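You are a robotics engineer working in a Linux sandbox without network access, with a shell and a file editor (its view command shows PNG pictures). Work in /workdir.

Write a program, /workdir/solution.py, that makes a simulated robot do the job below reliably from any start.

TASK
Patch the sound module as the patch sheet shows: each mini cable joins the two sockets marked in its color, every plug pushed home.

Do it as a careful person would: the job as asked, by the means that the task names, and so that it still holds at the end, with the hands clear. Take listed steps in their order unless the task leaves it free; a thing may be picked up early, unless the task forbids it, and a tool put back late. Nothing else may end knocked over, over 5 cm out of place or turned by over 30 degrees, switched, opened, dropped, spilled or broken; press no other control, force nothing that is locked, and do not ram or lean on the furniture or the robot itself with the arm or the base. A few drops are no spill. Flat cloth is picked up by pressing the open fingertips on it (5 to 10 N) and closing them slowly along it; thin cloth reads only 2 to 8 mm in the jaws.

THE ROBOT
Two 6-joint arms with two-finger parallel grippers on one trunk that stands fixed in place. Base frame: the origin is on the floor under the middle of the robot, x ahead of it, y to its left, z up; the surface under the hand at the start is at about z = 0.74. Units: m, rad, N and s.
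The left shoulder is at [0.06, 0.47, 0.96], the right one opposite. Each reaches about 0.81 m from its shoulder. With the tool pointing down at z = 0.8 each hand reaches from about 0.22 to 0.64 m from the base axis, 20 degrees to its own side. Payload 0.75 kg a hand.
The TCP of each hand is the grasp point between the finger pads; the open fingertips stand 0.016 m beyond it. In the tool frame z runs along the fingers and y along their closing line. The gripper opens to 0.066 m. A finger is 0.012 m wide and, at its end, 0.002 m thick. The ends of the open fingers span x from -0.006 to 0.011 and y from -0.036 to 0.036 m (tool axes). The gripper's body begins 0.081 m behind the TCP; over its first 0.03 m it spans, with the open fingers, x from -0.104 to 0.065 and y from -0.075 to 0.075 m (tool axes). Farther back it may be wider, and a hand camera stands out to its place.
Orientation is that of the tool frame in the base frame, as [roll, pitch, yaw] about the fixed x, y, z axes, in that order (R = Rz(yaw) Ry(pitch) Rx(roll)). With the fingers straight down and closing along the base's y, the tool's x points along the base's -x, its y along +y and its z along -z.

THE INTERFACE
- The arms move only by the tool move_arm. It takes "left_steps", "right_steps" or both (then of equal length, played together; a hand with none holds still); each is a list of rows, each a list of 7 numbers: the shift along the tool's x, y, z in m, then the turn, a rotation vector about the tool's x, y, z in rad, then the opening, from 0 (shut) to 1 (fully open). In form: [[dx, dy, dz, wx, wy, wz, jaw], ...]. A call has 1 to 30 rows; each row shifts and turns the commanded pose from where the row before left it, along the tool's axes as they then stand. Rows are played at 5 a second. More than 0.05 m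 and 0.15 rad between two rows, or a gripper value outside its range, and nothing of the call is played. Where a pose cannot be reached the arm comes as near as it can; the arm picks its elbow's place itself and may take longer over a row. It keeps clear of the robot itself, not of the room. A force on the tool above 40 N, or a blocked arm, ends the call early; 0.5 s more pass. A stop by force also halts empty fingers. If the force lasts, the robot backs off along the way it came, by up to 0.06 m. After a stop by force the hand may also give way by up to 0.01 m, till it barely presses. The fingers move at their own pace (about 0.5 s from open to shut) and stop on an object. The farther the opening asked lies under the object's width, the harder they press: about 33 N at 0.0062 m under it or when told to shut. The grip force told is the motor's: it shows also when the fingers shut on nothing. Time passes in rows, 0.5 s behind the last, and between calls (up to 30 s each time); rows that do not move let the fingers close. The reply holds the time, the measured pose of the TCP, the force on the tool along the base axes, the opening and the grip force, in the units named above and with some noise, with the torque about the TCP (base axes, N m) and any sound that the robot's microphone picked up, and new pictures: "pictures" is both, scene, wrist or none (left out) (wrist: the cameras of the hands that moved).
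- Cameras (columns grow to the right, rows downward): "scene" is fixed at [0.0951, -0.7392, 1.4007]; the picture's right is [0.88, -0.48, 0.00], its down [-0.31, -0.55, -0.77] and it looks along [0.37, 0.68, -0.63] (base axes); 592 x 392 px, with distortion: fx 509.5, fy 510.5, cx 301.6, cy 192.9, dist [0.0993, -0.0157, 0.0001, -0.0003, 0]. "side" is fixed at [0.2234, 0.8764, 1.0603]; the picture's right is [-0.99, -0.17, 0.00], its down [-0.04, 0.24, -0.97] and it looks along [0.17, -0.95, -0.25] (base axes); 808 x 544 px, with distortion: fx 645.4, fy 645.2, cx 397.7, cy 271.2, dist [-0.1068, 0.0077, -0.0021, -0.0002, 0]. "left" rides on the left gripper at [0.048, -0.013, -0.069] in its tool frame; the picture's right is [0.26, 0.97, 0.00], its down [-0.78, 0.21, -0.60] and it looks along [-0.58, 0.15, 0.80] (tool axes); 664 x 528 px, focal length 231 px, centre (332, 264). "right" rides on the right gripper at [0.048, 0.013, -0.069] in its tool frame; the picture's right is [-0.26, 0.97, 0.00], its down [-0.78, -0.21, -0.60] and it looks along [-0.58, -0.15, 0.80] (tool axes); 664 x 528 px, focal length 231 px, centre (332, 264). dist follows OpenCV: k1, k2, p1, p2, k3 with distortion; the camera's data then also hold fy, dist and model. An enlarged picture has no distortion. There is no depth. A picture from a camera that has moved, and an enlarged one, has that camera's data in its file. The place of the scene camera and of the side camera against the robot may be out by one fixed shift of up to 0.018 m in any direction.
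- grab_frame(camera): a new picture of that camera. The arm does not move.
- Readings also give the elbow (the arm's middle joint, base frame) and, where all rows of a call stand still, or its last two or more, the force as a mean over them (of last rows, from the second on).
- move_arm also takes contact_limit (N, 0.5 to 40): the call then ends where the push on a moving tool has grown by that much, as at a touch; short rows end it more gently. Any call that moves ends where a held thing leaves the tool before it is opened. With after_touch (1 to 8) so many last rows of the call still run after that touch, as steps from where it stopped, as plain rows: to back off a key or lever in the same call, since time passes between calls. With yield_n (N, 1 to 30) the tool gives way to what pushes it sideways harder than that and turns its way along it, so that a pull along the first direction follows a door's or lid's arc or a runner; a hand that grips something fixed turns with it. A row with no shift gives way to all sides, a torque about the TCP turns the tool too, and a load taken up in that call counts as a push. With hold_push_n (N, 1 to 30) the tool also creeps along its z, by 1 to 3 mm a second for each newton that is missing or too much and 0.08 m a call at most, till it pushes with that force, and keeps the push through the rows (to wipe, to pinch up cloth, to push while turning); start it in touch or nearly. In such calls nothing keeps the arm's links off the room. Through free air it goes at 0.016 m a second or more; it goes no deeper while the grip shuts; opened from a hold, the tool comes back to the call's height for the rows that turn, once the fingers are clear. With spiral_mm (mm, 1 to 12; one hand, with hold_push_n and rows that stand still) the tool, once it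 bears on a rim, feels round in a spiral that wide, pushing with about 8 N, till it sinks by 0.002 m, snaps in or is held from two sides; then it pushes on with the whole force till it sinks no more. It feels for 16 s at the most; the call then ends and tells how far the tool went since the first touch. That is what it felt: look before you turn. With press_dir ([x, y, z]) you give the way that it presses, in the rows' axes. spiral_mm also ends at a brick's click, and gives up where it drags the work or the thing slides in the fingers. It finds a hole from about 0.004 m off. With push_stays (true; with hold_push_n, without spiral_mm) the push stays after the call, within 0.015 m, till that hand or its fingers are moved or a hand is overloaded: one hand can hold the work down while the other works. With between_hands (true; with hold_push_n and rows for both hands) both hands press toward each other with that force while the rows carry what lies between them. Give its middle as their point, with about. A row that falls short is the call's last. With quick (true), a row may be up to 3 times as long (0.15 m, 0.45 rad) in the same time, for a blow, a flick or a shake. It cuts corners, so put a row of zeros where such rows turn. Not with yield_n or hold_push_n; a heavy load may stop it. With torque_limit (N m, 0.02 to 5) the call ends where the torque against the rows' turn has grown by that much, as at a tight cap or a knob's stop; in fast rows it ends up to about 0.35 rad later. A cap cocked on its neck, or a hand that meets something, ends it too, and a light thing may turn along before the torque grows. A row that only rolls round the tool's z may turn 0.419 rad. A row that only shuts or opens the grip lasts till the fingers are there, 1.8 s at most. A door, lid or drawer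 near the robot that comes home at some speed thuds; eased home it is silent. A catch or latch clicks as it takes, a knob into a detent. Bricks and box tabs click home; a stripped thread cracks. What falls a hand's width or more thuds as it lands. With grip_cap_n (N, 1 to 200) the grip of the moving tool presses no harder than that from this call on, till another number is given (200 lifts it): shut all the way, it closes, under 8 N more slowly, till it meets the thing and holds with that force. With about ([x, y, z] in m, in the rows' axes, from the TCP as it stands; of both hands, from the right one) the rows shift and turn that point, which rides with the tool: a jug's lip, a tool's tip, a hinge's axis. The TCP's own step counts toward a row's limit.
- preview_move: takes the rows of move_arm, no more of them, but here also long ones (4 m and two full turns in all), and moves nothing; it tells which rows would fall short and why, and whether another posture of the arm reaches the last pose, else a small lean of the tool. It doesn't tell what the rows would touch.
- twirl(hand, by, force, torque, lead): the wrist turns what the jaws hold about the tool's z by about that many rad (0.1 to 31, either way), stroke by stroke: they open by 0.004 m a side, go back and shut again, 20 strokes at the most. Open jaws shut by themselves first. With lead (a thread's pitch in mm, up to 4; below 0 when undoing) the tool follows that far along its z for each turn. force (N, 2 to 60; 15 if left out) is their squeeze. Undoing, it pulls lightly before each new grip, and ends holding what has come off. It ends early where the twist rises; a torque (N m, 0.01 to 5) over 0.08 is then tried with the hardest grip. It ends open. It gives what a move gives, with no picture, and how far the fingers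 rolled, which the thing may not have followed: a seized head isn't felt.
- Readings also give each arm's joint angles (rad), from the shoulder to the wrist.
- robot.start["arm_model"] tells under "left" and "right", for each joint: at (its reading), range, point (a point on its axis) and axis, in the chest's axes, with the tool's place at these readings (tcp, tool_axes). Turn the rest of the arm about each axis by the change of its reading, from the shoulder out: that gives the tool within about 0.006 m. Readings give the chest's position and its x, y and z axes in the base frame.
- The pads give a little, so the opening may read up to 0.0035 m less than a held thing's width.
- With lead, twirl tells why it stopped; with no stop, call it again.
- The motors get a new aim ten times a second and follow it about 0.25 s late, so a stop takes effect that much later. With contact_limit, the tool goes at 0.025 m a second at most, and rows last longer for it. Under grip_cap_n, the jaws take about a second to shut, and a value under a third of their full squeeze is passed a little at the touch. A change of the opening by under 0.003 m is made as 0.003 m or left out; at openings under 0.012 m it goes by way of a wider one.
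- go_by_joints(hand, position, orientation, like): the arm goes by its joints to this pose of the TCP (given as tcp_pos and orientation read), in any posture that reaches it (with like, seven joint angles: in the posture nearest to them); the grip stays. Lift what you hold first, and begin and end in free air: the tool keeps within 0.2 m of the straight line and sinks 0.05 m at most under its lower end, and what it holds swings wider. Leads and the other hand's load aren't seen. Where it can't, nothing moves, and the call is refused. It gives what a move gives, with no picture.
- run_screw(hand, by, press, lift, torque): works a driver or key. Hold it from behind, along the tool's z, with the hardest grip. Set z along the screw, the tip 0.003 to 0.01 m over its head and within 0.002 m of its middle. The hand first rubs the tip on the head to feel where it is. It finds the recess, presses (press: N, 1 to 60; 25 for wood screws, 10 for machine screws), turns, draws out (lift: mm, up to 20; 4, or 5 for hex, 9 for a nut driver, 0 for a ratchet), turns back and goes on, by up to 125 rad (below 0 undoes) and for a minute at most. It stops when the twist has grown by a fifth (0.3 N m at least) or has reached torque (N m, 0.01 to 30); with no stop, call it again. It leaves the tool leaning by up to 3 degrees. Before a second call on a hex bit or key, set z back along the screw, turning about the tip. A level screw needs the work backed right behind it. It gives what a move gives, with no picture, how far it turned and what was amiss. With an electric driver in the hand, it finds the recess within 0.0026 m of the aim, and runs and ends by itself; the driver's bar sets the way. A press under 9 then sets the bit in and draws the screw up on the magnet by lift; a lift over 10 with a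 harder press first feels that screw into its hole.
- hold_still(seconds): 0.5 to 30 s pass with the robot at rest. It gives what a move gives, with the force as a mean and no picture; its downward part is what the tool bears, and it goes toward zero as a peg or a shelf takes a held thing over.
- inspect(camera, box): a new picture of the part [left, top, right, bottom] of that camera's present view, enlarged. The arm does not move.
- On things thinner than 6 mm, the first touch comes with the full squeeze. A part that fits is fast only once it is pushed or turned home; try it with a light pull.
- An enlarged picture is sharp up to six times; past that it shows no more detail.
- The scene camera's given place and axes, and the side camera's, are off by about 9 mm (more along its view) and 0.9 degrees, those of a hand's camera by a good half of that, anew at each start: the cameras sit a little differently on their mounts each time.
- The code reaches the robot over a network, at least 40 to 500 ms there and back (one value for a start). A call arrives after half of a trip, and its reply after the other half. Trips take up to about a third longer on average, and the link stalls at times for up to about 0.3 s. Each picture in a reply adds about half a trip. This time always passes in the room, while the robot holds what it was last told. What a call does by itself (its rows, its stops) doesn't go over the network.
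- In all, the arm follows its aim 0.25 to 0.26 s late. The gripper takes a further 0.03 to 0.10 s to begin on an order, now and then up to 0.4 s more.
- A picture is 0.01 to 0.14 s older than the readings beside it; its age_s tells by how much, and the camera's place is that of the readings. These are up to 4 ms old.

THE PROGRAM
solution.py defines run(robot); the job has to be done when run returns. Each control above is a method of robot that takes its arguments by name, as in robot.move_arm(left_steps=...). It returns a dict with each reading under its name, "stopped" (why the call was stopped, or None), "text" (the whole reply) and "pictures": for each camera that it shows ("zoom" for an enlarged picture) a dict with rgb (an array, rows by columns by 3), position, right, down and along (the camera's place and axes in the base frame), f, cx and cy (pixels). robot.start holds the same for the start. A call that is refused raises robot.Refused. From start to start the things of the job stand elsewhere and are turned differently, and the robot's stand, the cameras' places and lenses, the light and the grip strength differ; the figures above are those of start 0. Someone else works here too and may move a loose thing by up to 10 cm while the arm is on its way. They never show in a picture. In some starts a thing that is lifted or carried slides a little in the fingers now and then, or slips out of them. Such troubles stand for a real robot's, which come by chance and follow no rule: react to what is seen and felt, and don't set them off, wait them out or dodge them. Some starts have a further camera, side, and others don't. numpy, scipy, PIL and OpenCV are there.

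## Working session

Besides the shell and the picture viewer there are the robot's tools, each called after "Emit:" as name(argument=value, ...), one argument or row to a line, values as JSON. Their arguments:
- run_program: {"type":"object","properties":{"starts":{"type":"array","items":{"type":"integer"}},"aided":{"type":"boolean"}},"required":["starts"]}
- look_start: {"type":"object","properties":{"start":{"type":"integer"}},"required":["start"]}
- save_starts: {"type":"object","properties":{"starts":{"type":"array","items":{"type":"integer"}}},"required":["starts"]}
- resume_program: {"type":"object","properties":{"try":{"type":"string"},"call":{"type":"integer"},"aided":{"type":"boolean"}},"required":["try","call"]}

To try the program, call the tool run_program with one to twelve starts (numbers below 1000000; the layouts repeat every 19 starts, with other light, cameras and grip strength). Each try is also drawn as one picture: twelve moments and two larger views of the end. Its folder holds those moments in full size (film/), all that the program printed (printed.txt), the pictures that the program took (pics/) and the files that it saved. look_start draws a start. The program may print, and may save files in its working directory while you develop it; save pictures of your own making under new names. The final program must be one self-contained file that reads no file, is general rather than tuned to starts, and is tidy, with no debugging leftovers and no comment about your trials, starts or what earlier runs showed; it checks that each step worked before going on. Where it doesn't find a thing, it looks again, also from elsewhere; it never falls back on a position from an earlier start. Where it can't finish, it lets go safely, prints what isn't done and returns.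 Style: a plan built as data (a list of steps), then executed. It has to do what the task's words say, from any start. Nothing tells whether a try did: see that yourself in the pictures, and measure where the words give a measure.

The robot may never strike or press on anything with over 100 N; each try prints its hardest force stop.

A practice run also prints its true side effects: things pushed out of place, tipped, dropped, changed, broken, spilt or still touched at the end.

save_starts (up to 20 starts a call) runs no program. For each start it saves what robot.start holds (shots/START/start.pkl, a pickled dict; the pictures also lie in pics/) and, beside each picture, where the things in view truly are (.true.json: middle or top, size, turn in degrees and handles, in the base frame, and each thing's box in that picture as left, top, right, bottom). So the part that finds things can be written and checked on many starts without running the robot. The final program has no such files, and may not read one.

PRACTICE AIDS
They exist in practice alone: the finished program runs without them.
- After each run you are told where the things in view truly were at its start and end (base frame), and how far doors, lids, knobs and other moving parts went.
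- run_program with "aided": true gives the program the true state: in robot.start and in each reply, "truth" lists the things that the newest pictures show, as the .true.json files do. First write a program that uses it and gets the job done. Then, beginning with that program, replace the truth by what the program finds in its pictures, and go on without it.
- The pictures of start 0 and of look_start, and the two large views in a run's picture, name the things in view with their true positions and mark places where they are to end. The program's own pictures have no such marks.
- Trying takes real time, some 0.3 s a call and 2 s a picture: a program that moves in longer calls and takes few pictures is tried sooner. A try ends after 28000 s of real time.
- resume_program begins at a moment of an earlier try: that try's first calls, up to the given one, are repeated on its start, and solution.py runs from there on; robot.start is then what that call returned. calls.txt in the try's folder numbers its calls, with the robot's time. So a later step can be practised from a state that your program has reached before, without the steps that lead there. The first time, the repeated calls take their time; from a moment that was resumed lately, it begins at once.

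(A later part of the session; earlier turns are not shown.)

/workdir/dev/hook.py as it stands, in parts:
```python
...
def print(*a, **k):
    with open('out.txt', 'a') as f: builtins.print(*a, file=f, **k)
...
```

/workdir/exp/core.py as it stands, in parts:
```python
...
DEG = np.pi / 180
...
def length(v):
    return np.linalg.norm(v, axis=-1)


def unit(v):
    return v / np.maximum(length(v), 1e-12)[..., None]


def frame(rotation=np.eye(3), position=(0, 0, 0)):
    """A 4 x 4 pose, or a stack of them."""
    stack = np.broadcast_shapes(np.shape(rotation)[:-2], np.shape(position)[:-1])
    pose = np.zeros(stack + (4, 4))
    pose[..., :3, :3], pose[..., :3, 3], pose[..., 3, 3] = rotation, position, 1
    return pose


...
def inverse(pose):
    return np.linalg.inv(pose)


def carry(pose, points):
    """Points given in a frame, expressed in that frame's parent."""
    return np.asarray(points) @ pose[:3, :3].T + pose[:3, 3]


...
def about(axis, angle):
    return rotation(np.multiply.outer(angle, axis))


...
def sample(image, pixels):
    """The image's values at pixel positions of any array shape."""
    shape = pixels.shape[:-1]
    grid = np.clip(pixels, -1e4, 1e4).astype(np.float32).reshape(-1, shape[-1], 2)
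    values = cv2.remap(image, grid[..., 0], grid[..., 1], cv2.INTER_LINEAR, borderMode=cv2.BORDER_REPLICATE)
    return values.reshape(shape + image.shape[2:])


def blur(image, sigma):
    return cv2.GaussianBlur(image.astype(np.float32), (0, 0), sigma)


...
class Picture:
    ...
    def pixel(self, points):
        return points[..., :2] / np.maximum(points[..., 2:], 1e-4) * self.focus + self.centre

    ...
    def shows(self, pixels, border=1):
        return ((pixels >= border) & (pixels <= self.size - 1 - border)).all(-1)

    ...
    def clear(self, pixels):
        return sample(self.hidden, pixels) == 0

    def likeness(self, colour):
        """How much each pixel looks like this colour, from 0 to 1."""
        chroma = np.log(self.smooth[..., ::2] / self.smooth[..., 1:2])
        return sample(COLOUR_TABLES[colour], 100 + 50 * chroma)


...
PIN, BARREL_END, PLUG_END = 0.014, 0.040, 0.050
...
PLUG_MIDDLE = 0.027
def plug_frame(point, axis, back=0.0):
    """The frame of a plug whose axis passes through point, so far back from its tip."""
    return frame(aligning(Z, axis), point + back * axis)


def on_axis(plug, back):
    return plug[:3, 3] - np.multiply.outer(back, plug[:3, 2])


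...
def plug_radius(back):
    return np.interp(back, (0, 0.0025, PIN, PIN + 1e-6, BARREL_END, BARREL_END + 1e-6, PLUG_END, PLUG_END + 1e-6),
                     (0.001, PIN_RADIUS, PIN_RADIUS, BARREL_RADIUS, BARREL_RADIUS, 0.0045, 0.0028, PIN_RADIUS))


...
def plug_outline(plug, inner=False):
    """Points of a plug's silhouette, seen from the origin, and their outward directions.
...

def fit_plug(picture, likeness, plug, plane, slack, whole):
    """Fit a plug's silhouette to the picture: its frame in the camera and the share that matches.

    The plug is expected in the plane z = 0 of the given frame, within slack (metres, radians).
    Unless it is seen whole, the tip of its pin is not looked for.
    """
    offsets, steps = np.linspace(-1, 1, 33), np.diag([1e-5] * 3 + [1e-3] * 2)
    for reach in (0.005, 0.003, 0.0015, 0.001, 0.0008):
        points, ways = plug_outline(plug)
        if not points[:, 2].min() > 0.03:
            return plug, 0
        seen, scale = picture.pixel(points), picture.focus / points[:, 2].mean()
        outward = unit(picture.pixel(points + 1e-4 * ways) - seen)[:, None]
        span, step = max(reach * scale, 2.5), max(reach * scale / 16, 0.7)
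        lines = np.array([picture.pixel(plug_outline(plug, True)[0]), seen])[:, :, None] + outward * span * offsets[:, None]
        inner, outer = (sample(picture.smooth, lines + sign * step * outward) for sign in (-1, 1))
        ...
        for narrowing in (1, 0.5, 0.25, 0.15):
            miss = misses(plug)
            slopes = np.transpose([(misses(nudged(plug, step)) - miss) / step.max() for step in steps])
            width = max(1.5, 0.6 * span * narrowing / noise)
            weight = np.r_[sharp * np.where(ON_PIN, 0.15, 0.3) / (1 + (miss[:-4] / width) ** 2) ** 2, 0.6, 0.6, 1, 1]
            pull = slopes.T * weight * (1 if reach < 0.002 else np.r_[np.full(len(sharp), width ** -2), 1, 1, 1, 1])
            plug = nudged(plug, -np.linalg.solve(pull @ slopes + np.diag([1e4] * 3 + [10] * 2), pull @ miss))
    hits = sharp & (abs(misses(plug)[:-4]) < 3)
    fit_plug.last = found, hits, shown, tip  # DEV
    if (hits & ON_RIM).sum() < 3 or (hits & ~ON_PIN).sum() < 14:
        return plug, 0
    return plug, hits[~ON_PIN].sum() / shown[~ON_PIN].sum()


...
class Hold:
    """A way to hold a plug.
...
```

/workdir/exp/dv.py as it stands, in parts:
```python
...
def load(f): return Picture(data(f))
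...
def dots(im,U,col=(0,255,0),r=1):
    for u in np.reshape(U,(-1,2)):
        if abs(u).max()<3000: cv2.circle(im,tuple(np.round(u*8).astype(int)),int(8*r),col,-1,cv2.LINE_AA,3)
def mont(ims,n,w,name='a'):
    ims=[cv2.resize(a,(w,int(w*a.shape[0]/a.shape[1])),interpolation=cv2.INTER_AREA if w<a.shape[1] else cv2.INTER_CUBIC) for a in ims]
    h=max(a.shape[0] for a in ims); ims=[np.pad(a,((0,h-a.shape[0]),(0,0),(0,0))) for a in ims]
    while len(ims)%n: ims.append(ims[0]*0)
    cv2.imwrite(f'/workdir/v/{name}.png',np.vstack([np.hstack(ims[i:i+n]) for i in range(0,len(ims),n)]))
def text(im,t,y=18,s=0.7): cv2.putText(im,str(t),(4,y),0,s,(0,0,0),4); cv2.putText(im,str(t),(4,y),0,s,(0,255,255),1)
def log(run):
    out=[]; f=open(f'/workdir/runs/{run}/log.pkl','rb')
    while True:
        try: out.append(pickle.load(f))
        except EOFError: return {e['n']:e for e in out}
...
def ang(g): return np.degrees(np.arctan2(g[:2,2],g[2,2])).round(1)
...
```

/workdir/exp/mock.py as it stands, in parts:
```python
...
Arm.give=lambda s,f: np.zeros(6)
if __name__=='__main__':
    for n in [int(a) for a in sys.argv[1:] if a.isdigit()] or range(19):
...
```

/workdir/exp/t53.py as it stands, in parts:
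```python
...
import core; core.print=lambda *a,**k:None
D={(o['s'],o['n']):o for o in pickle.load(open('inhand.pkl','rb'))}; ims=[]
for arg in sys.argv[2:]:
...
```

View /workdir/v/a.png

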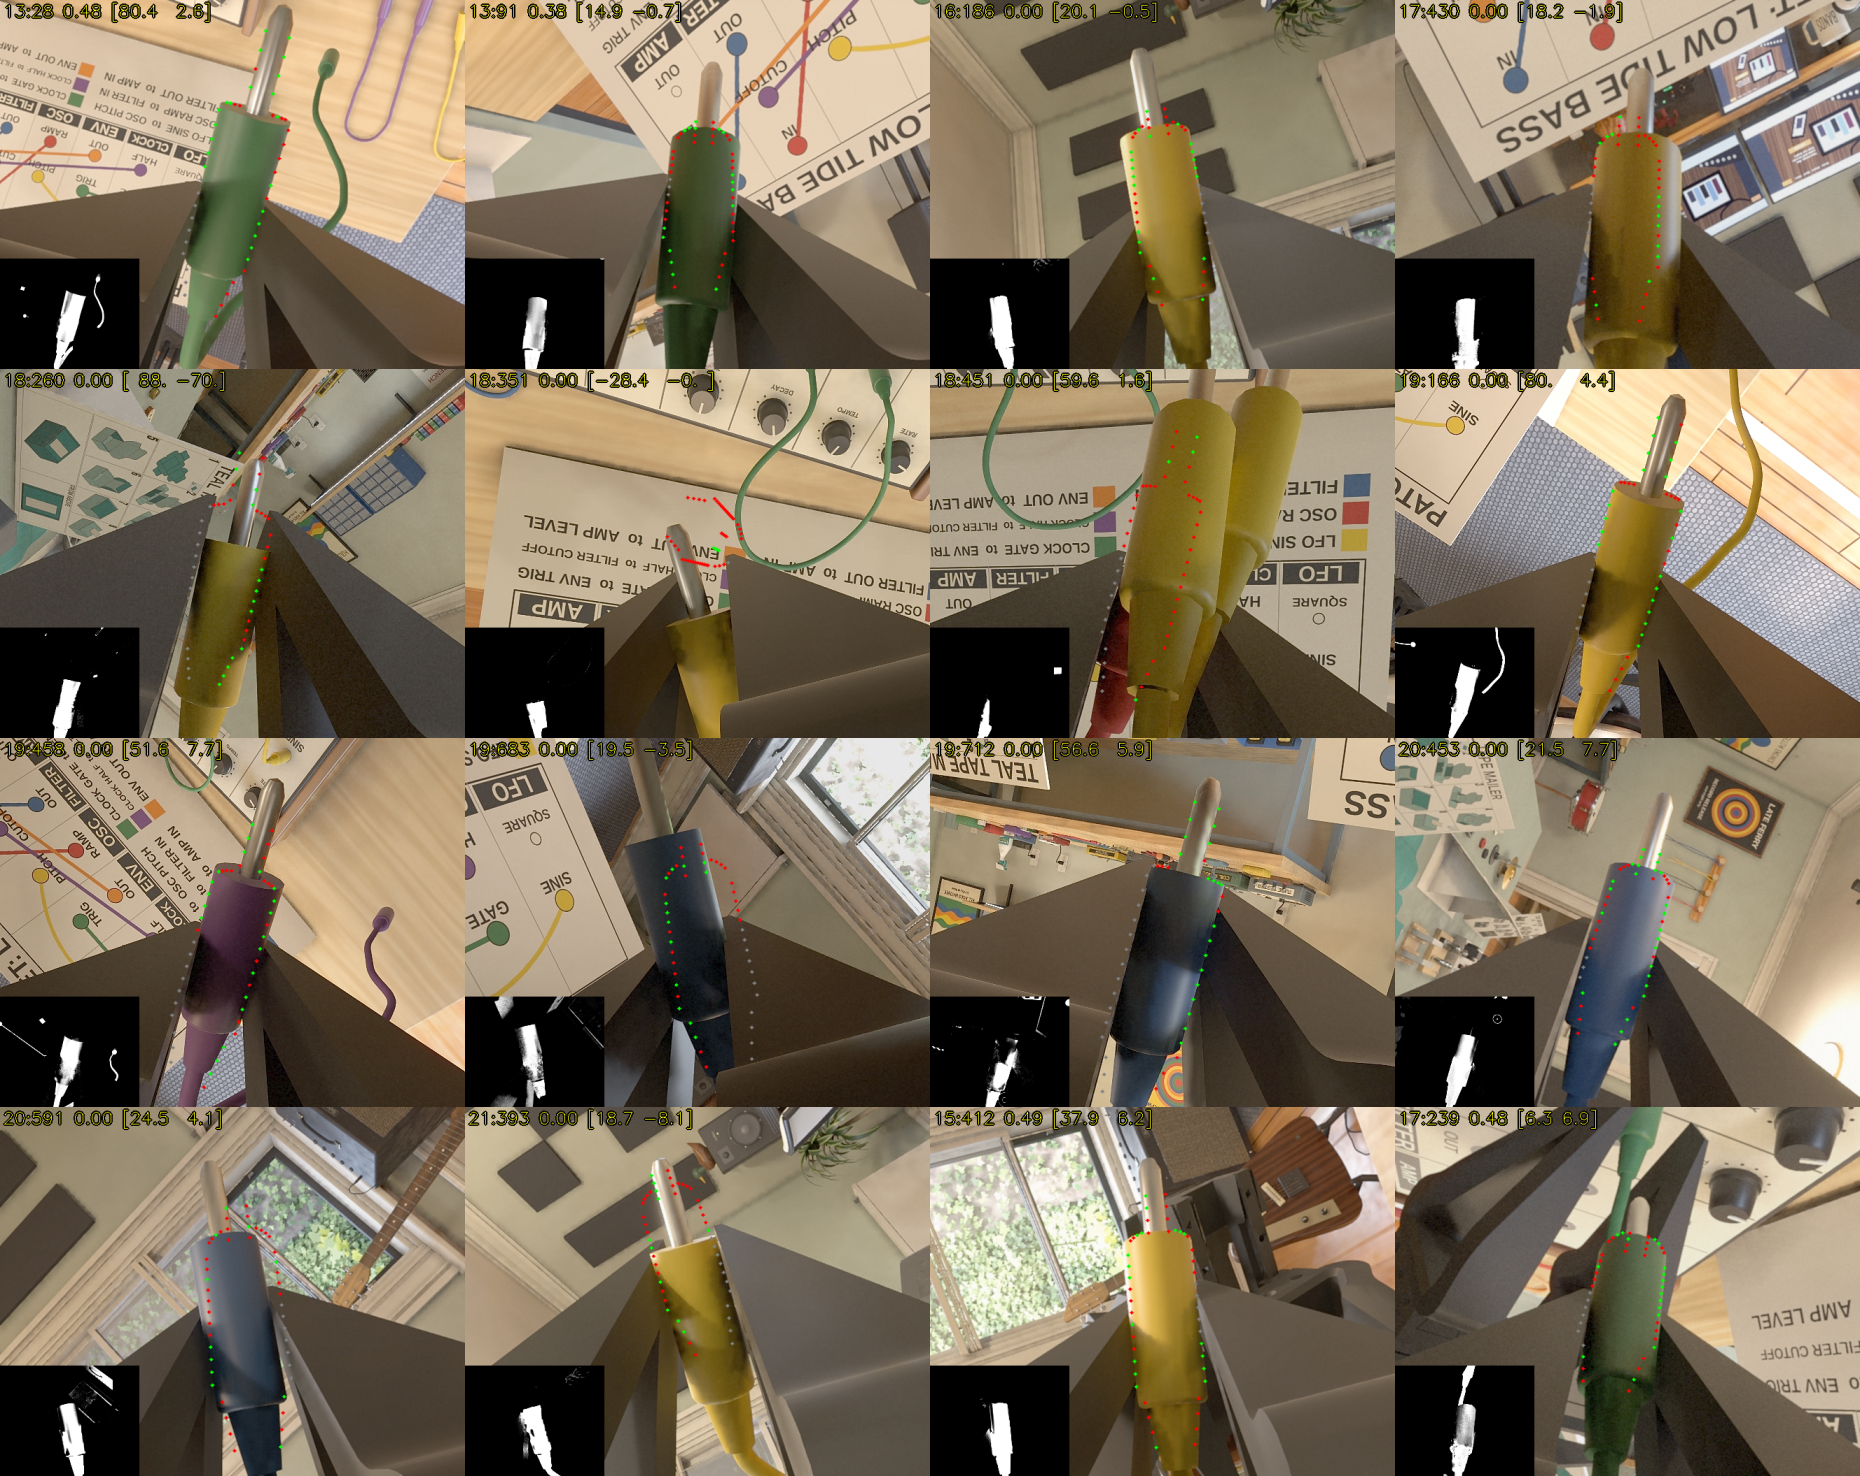

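```bash
cd /workdir/exp
cat > de.py <<'E'
from dv import *
import core; core.print=lambda *a,**k:None
# outline features: (back, angle round the axis from the near side, outward along side, outward along axis, weight of colour)
def features():
    rows=[(b,s*90,1,0,1) for b in np.r_[np.linspace(.0155,.0385,8),.042,.045,.048] for s in (-1,1)]
    rows+=[(b,s*90,1,0,0) for b in (.003,.006,.009) for s in (-1,1)]
    rows+=[(PIN+2e-6,s*a,0,1,1) for a in (30,42,54,66) for s in (-1,1)]
    rows+=[(BARREL_END,s*a,0,-1,0) for a in (20,45,70) for s in (-1,1)]
    rows+=[(0,a,0,1,0) for a in (-45,0,45)]+[(.0012,s*90,1,.3,0) for s in (-1,1)]
    return np.array(rows).T
B,A,OS,OA,COL=features(); A=A*DEG; RAD=plug_radius(B)
def merits(picture,likeness,tips,axes,soft):
    tips,axes=tips[:,None],axes[:,None]
    side=unit(np.cross(axes,tips)); near=np.cross(axes,side); mid=tips-B[:,None]*axes
    bulge=np.where((OA>0)&((mid*axes).sum(-1)<0),-1,1)
    pts=mid+(RAD*np.sin(A))[:,None]*side+(RAD*np.cos(A)*bulge)[...,None]*near
    ways=(OS*np.sign(A))[:,None]*side+OA[:,None]*axes
    seen=picture.pixel(pts); out=(picture.pixel(pts+.001*ways)-seen)
    inner,outer=(sample(picture.smooth,seen+k*out) for k in (-.35,.35))
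    contrast=np.sqrt(length(inner-outer)/length(inner+outer)*2).clip(0,.6)/.6
    gate=sample(soft,seen-2*out)-sample(soft,seen+1.2*out)
    ok=picture.shows(seen)&picture.clear(seen)
    val=np.where(COL>0,gate+contrast*(.3+gate.clip(0)),.8*contrast)
    return np.where(ok,val,np.where(COL>0,NEUTRAL,.4)).sum(1)
NEUTRAL=1.0
def search(picture,likeness,plug,plane,spreads,N=200,G=24,rng=None):
    """spreads: shifts along plane x,y,z, turn in plane, out of plane"""
    rng=np.random.default_rng(0)
    soft=blur(likeness,.0005*picture.focus/length(plug[:3,3]))
    local=inverse(plane)@plug; mid=on_axis(local,PLUG_MIDDLE); centre=np.array([mid[0],mid[1],0,np.arctan2(local[1,2],local[0,2]),0])
    def poses(v):
        axes=np.c_[np.cos(v[:,3])*np.cos(v[:,4]),np.sin(v[:,3])*np.cos(v[:,4]),np.sin(v[:,4])]@plane[:3,:3].T
        return carry(plane,v[:,:3])+PLUG_MIDDLE*axes,axes
    def f(v): return merits(picture,likeness,*poses(v),soft)-2*(((v-centre)/spreads)**2).sum(1)
    v=centre+spreads*rng.uniform(-1,1,(4*N,5)); m=f(v); k=np.argsort(-m)[:N]; v,m=v[k],m[k]
    for g in range(G):
        a,b=rng.integers(N,size=(2,N)); top=np.argsort(-m)[rng.integers(N//5,size=N)]
        t=v+rng.uniform(.3,.9,(N,1))*(v[top]-v+v[a]-v[b]); mt=f(t); better=mt>m; v[better],m[better]=t[better],mt[better]
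    tips,axes=poses(v[[m.argmax()]]); return plug_frame(tips[0],axes[0]),m.max()
import inspect as I_
src=I_.getsource(core.fit_plug).replace('for reach in (0.005, 0.003, 0.0015, 0.001, 0.0008)','for reach in (0.001, 0.0008)').replace('def fit_plug','def tight').replace('fit_plug.last','tight.last')
exec(src,core.__dict__); tight=core.tight
def grip_fit(a,p,colour,guess,**k):
    tool=inverse(a.mount); like=p.likeness(colour); between=tool@frame(about(X,np.pi/2))
    g,m=search(p,like,tool@guess,between,np.array([.012,.012,.002,.55,.3]),**k)
    plug,share=tight(p,like,g,between,(.002,.2),True)
    return g,m,plug,share
if __name__=='__main__':
    D={(o['s'],o['n']):o for o in pickle.load(open('inhand.pkl','rb'))}; ims=[]; t=time.time()
    for arg in sys.argv[2:]:
        o=D[tuple(map(int,arg.split(':')))]; a,p=seen(o['e'],o['f'])
        g,m,plug,share=grip_fit(a,p,o['colour'],a.grip.plug); found,hits,shown,tip=tight.last
        im=p.rgb[:,:,::-1].copy(); im=(255*(im/255)**.6).astype(np.uint8); U=p.pixel(plug_outline(plug)[0])
        dots(im,U[hits],(0,255,0),2); dots(im,U[shown&~hits],(0,0,255),2); dots(im,U[~shown],(128,128,128),2); dots(im,p.pixel(on_axis(plug,np.array([0,.04]))),(255,255,0),3)
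        text(im,f'{arg} {m:.0f} {share:.2f} {ang(a.mount@g)} {ang(a.mount@plug)}',24,.8); ims.append(im)
    print((time.time()-t)/len(ims))
    k=int(sys.argv[1]); mont(ims,k,1860//k)
E
python3 de.py 4 13:28 13:91 16:186 17:430 18:260 18:351 18:451 19:166 19:458 19:683 19:712 20:453 20:591 21:393 15:412 17:239
```

```text
0.14404088258743286
```

View /workdir/v/a.png

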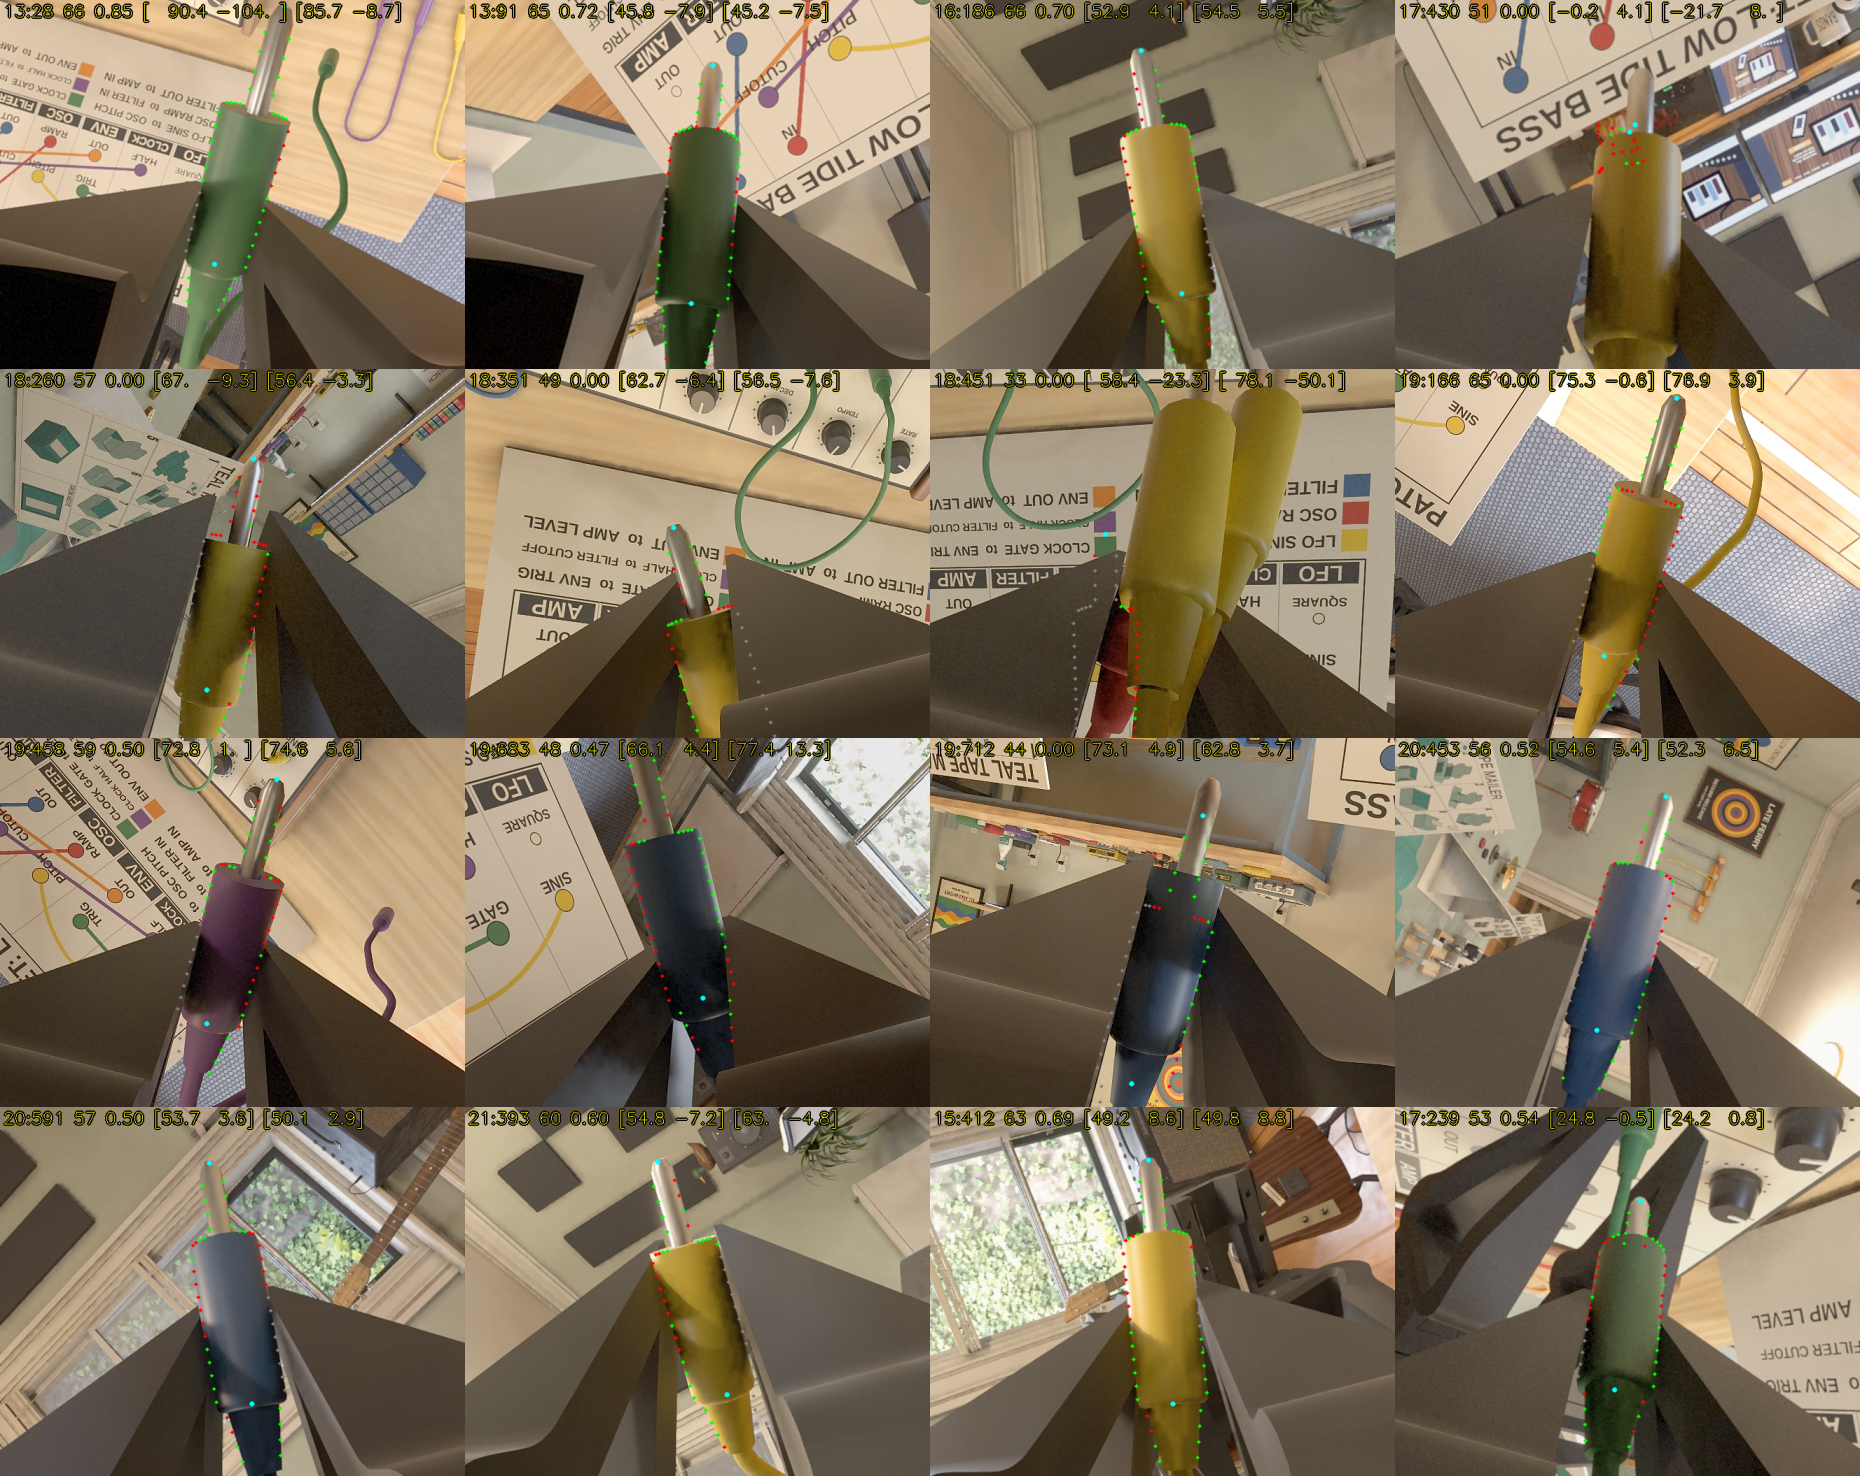

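```bash
cd /workdir/exp; cat > t54.py <<'E'
# dataset of in-hand pictures with the tip in the open; grouped by grip
from dv import *
D=pickle.load(open('inhand.pkl','rb')); out=[]; Ls={}
for o in D:
    if o['socket'] or o['h']>470: continue
    if o['s'] not in Ls: Ls={o['s']:log(f"029_start{o['s']}")}
    L=Ls[o['s']]; nx=L.get(o['n']+1)
    if not nx: continue
    name=o['e']['kw']['camera']; a=[a for a in o['e']['arms'] if a['name']==name][0]; b=[a for a in nx['arms'] if a['name']==name][0]
    if o['z']<.9 and name in nx['panel_seen']:
        tip=(inverse(nx['panel_seen'][name])@a['pose']@a['grip']['plug'])[2,3]
        if tip<.003: continue
        o['tipz']=tip
    o['after']=b['grip']['plug'] if b['grip'] else None
    out.append(o)
pickle.dump(out,open('inhand2.pkl','wb')); print(len(out),sum(o['h']<200 for o in out))
E
python3 t54.py
cat > de.py <<'E'
from dv import *
import core; core.print=lambda *a,**k:None
def features():
    rows=[(b,s*90,1,0,1) for b in np.r_[np.linspace(.0155,.0385,8),.042,.045,.048] for s in (-1,1)]
    rows+=[(b,s*90,1,0,0) for b in (.003,.006,.009) for s in (-1,1)]
    rows+=[(PIN+2e-6,s*a,0,1,1) for a in (30,42,54,66) for s in (-1,1)]
    rows+=[(PIN+2e-6,s*a,0,1,0) for a in (25,50) for s in (-1,1)]
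    rows+=[(BARREL_END,s*a,0,-1,0) for a in (20,45,70) for s in (-1,1)]
    rows+=[(0,a,0,1,0) for a in (-45,0,45)]+[(.0012,s*90,1,.3,0) for s in (-1,1)]
    return np.array(rows).T
B,A,OS,OA,COL=features(); A=A*DEG; RAD=plug_radius(B); SIL=(OA==1)&((COL>0)|(B==0))
P=dict(fine=.12,coarse=.4,clip=.8,neutral=1.0,dark=.5,N=150,G=36,prior=2,wf=.5)
def merits(picture,tips,axes,soft):
    tips,axes=tips[:,None].astype(np.float32),axes[:,None].astype(np.float32)
    side=unit(np.cross(axes,tips)); near=np.cross(axes,side); mid=tips-B[:,None]*axes
    bulge=np.where(SIL&((mid*axes).sum(-1)<0),-1,1)
    lean=np.where(OS>0,RAD/abs((tips*near).sum(-1)),np.cos(A)*bulge)
    pts=mid+(RAD*np.sin(A))[:,None]*side+(RAD*lean)[...,None]*near
    ways=(OS*np.sign(A))[:,None]*side+OA[:,None]*axes
    seen=picture.pixel(pts); out=unit(picture.pixel(pts+.001*ways)-seen)*(.001*picture.focus/length(mid))[...,None]
    contrast=0
    for d,w in ((P['fine'],P['wf']),(P['coarse'],1-P['wf'])):
        inner,outer=(sample(picture.smooth,seen+k*out) for k in (-d,d))
        contrast=contrast+w*np.sqrt(abs(inner-outer).sum(-1)/(inner+outer).sum(-1)*2).clip(0,P['clip'])/.6
    gate=sample(soft,seen-2*out)-sample(soft,seen+1.2*out)
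    ok=picture.shows(seen)&picture.clear(seen)
    val=np.where(COL>0,gate+contrast*(.3+gate.clip(0)),.8*contrast)
    return np.where(ok,val,np.where(COL>0,P['neutral'],.4)).sum(1)
def search(picture,likeness,plug,plane,spreads):
    rng=np.random.default_rng(0); N,G=P['N'],P['G']
    soft=blur(np.maximum(likeness,P['dark']*np.clip((45-picture.level)/20,0,1)),.0005*picture.focus/length(plug[:3,3]))
    local=inverse(plane)@plug; mid=on_axis(local,PLUG_MIDDLE); centre=np.array([mid[0],mid[1],0,np.arctan2(local[1,2],local[0,2]),0])
    def poses(v):
        axes=np.c_[np.cos(v[:,3])*np.cos(v[:,4]),np.sin(v[:,3])*np.cos(v[:,4]),np.sin(v[:,4])]@plane[:3,:3].T
        return carry(plane,v[:,:3])+PLUG_MIDDLE*axes,axes
    def f(v): return merits(picture,*poses(v),soft)-P['prior']*(((v-centre)/spreads)**2).sum(1)
    v=centre+spreads*rng.uniform(-1,1,(5*N,5)); m=f(v); k=np.argsort(-m)[:N]; v,m=v[k],m[k]
    for g in range(G):
        a,b=rng.integers(N,size=(2,N)); top=np.argsort(-m)[rng.integers(N//8,size=N)]
        t=v+rng.uniform(.3,.9,(N,1))*(v[top]-v+v[a]-v[b]); mt=f(t); better=mt>m; v[better],m[better]=t[better],mt[better]
    tips,axes=poses(v[[m.argmax()]]); return plug_frame(tips[0],axes[0]),lambda plug:merits(picture,plug[None,:3,3],plug[None,:3,2],soft)[0]
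import inspect as I_
src=I_.getsource(core.fit_plug).replace('for reach in (0.005, 0.003, 0.0015, 0.001, 0.0008)','for reach in (0.0008, 0.0008)').replace('def fit_plug','def tight').replace('fit_plug.last','tight.last')
exec(src,core.__dict__); tight=core.tight
def grip_fit(a,p,colour,guess):
    tool=inverse(a.mount); like=p.likeness(colour); between=tool@frame(about(X,np.pi/2))
    g,f=search(p,like,tool@guess,between,np.array([.012,.012,.002,.55,.3]))
    plug,share=tight(p,like,g,between,(.002,.2),True)
    return g,f(g),plug,f(plug),share
def one(o):
    a,p=seen(o['e'],o['f']); guess=Hold((80 if o['pick'] else 50)*DEG,.03,.004 if o['pick'] else .009).plug()
    g,m,plug,mp,share=grip_fit(a,p,o['colour'],guess)
    return dict(s=o['s'],n=o['n'],gid=o['gid'],h=o['h'],colour=o['colour'],de=a.mount@g,m=m,tight=a.mount@plug,mp=mp,share=share,old=o['after'],eye=a.mount[:3,3])
def dataset():
    D=pickle.load(open('inhand2.pkl','rb')); first={}
    for o in D: o['pick']=first.setdefault((o['s'],o['gid']),ang(o['e']['arms'][o['e']['kw']['camera']=='right']['grip']['plug'])[0]>70)
    return D
def report(R):
    G=collections.defaultdict(list)
    for r in R: G[r['s'],r['gid']].append(r)
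    E=collections.defaultdict(list)
    for g in G.values():
        good=[r for r in g if r['share']>.7 and r['h']>200]
        if len(good)<3: continue
        tip,rear=np.median([on_axis(r['tight'],np.array([0,.04])) for r in good],0); ax=unit(tip-rear); ray=unit(tip-g[0]['eye'])
        if np.ptp([ang(r['tight'])[0] for r in good])>4: continue
        for r in g:
            for k in ('de','tight'):
                d=r[k][:3,3]-tip; E[k,r['h']>200].append((length(np.cross(d,ray))*1e3,d@ray*1e3,np.degrees(np.arctan2(r[k][0,2],r[k][2,2])-np.arctan2(ax[0],ax[2])),r['s'],r['n']))
    for k,v in sorted(E.items()):
        v=np.array(v); print(k,len(v),'bias',np.median(v[:,1:3],0).round(2),*[f'{n} {np.percentile(abs(v[:,i]),[50,80,95]).round(2)}' for i,n in enumerate(('perp','ray','deg'))])
    return E
if __name__=='__main__':
    import multiprocessing as mp; cv2.setNumThreads(1)
    for kv in sys.argv[1:]: k,v=kv.split('='); P[k]=eval(v)
    D=dataset(); t=time.time(); R=mp.Pool(2).map(one,D); print((time.time()-t)/len(D)*2); pickle.dump(R,open('de.pkl','wb')); report(R)
    print('merit',np.percentile([r['m'] for r in R],[1,5,10,25,50,90]).round(),'share',np.percentile([r['share'] for r in R],[1,5,10,25,50,90]).round(2))
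E
OMP_NUM_THREADS=1 python3 de.py
```

```text
939 369
0.1897431262892783
('de', False) 107 bias [-0.41  0.88] perp [0.78 1.57 4.96] ray [1.48 2.67 4.19] deg [ 1.82  6.59 15.27]
('de', True) 200 bias [0.31 1.13] perp [0.17 0.31 0.69] ray [0.54 1.27 2.73] deg [1.21 2.34 4.49]
('tight', False) 107 bias [-0.55  0.04] perp [0.8  1.43 5.37] ray [1.18 3.69 4.72] deg [ 1.39  6.17 15.91]
('tight', True) 200 bias [ 0.   -0.01] perp [0.05 0.12 0.46] ray [0.15 0.54 1.08] deg [0.29 0.61 1.88]
merit [48. 51. 55. 61. 65. 74.] share [0.   0.55 0.63 0.75 0.88 1.  ]
```

```bash
cd /workdir/exp; cat > t55.py <<'E'
from de import *
R=pickle.load(open('de.pkl','rb')); D=dataset(); K={(o['s'],o['n']):(o,r) for o,r in zip(D,R)}
dm=np.array([r['m']-r['mp'] for r in R]); dt=np.array([abs(ang(r['de'])[0]-ang(r['tight'])[0]) for r in R]); sh=np.array([r['share'] for r in R])
print('m-mp',np.percentile(dm,[10,50,80,90,95,99]).round(1),'dtheta',np.percentile(dt,[50,80,90,95,99]).round(1))
sel=[r for r in sorted(R,key=lambda r:r['m'])[:8]]+[r for r in sorted([r for r in R if r['h']>200],key=lambda r:r['mp']-r['m'])[:8]]
ims=[]
for r in sel:
    o=K[r['s'],r['n']][0]; a,p=seen(o['e'],o['f']); T=inverse(a.mount)
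    im=p.rgb[:,:,::-1].copy(); im=(255*(im/255)**.6).astype(np.uint8)
    z=.8 if o['h']>200 else 1.8
    for k,c in (('de',(0,255,0)),('tight',(0,0,255))): dots(im,p.pixel(plug_outline(T@r[k])[0]),c,z); dots(im,p.pixel((T@r[k])[:3,3]),c,z*1.5)
    if o['h']>200:
        c=p.pixel(on_axis(T@r['de'],.022)).astype(int); x0=np.clip(c[0]-166,0,im.shape[1]-332); y0=np.clip(c[1]-132,0,im.shape[0]-264); im=cv2.resize(im[y0:y0+264,x0:x0+332],None,fx=2,fy=2,interpolation=cv2.INTER_CUBIC)
    text(im,f"{r['s']}:{r['n']} {r['m']:.0f} {r['mp']:.0f} {r['share']:.2f} {ang(r['de'])[0]} {ang(r['tight'])[0]}",24,.9); ims.append(im)
mont(ims,4,465)
E
python3 t55.py
```

```text
m-mp [ 0.5  2.2  4.2  5.7  7.9 12.2] dtheta [ 1.1  2.3  3.9  6.3 17.8]
```

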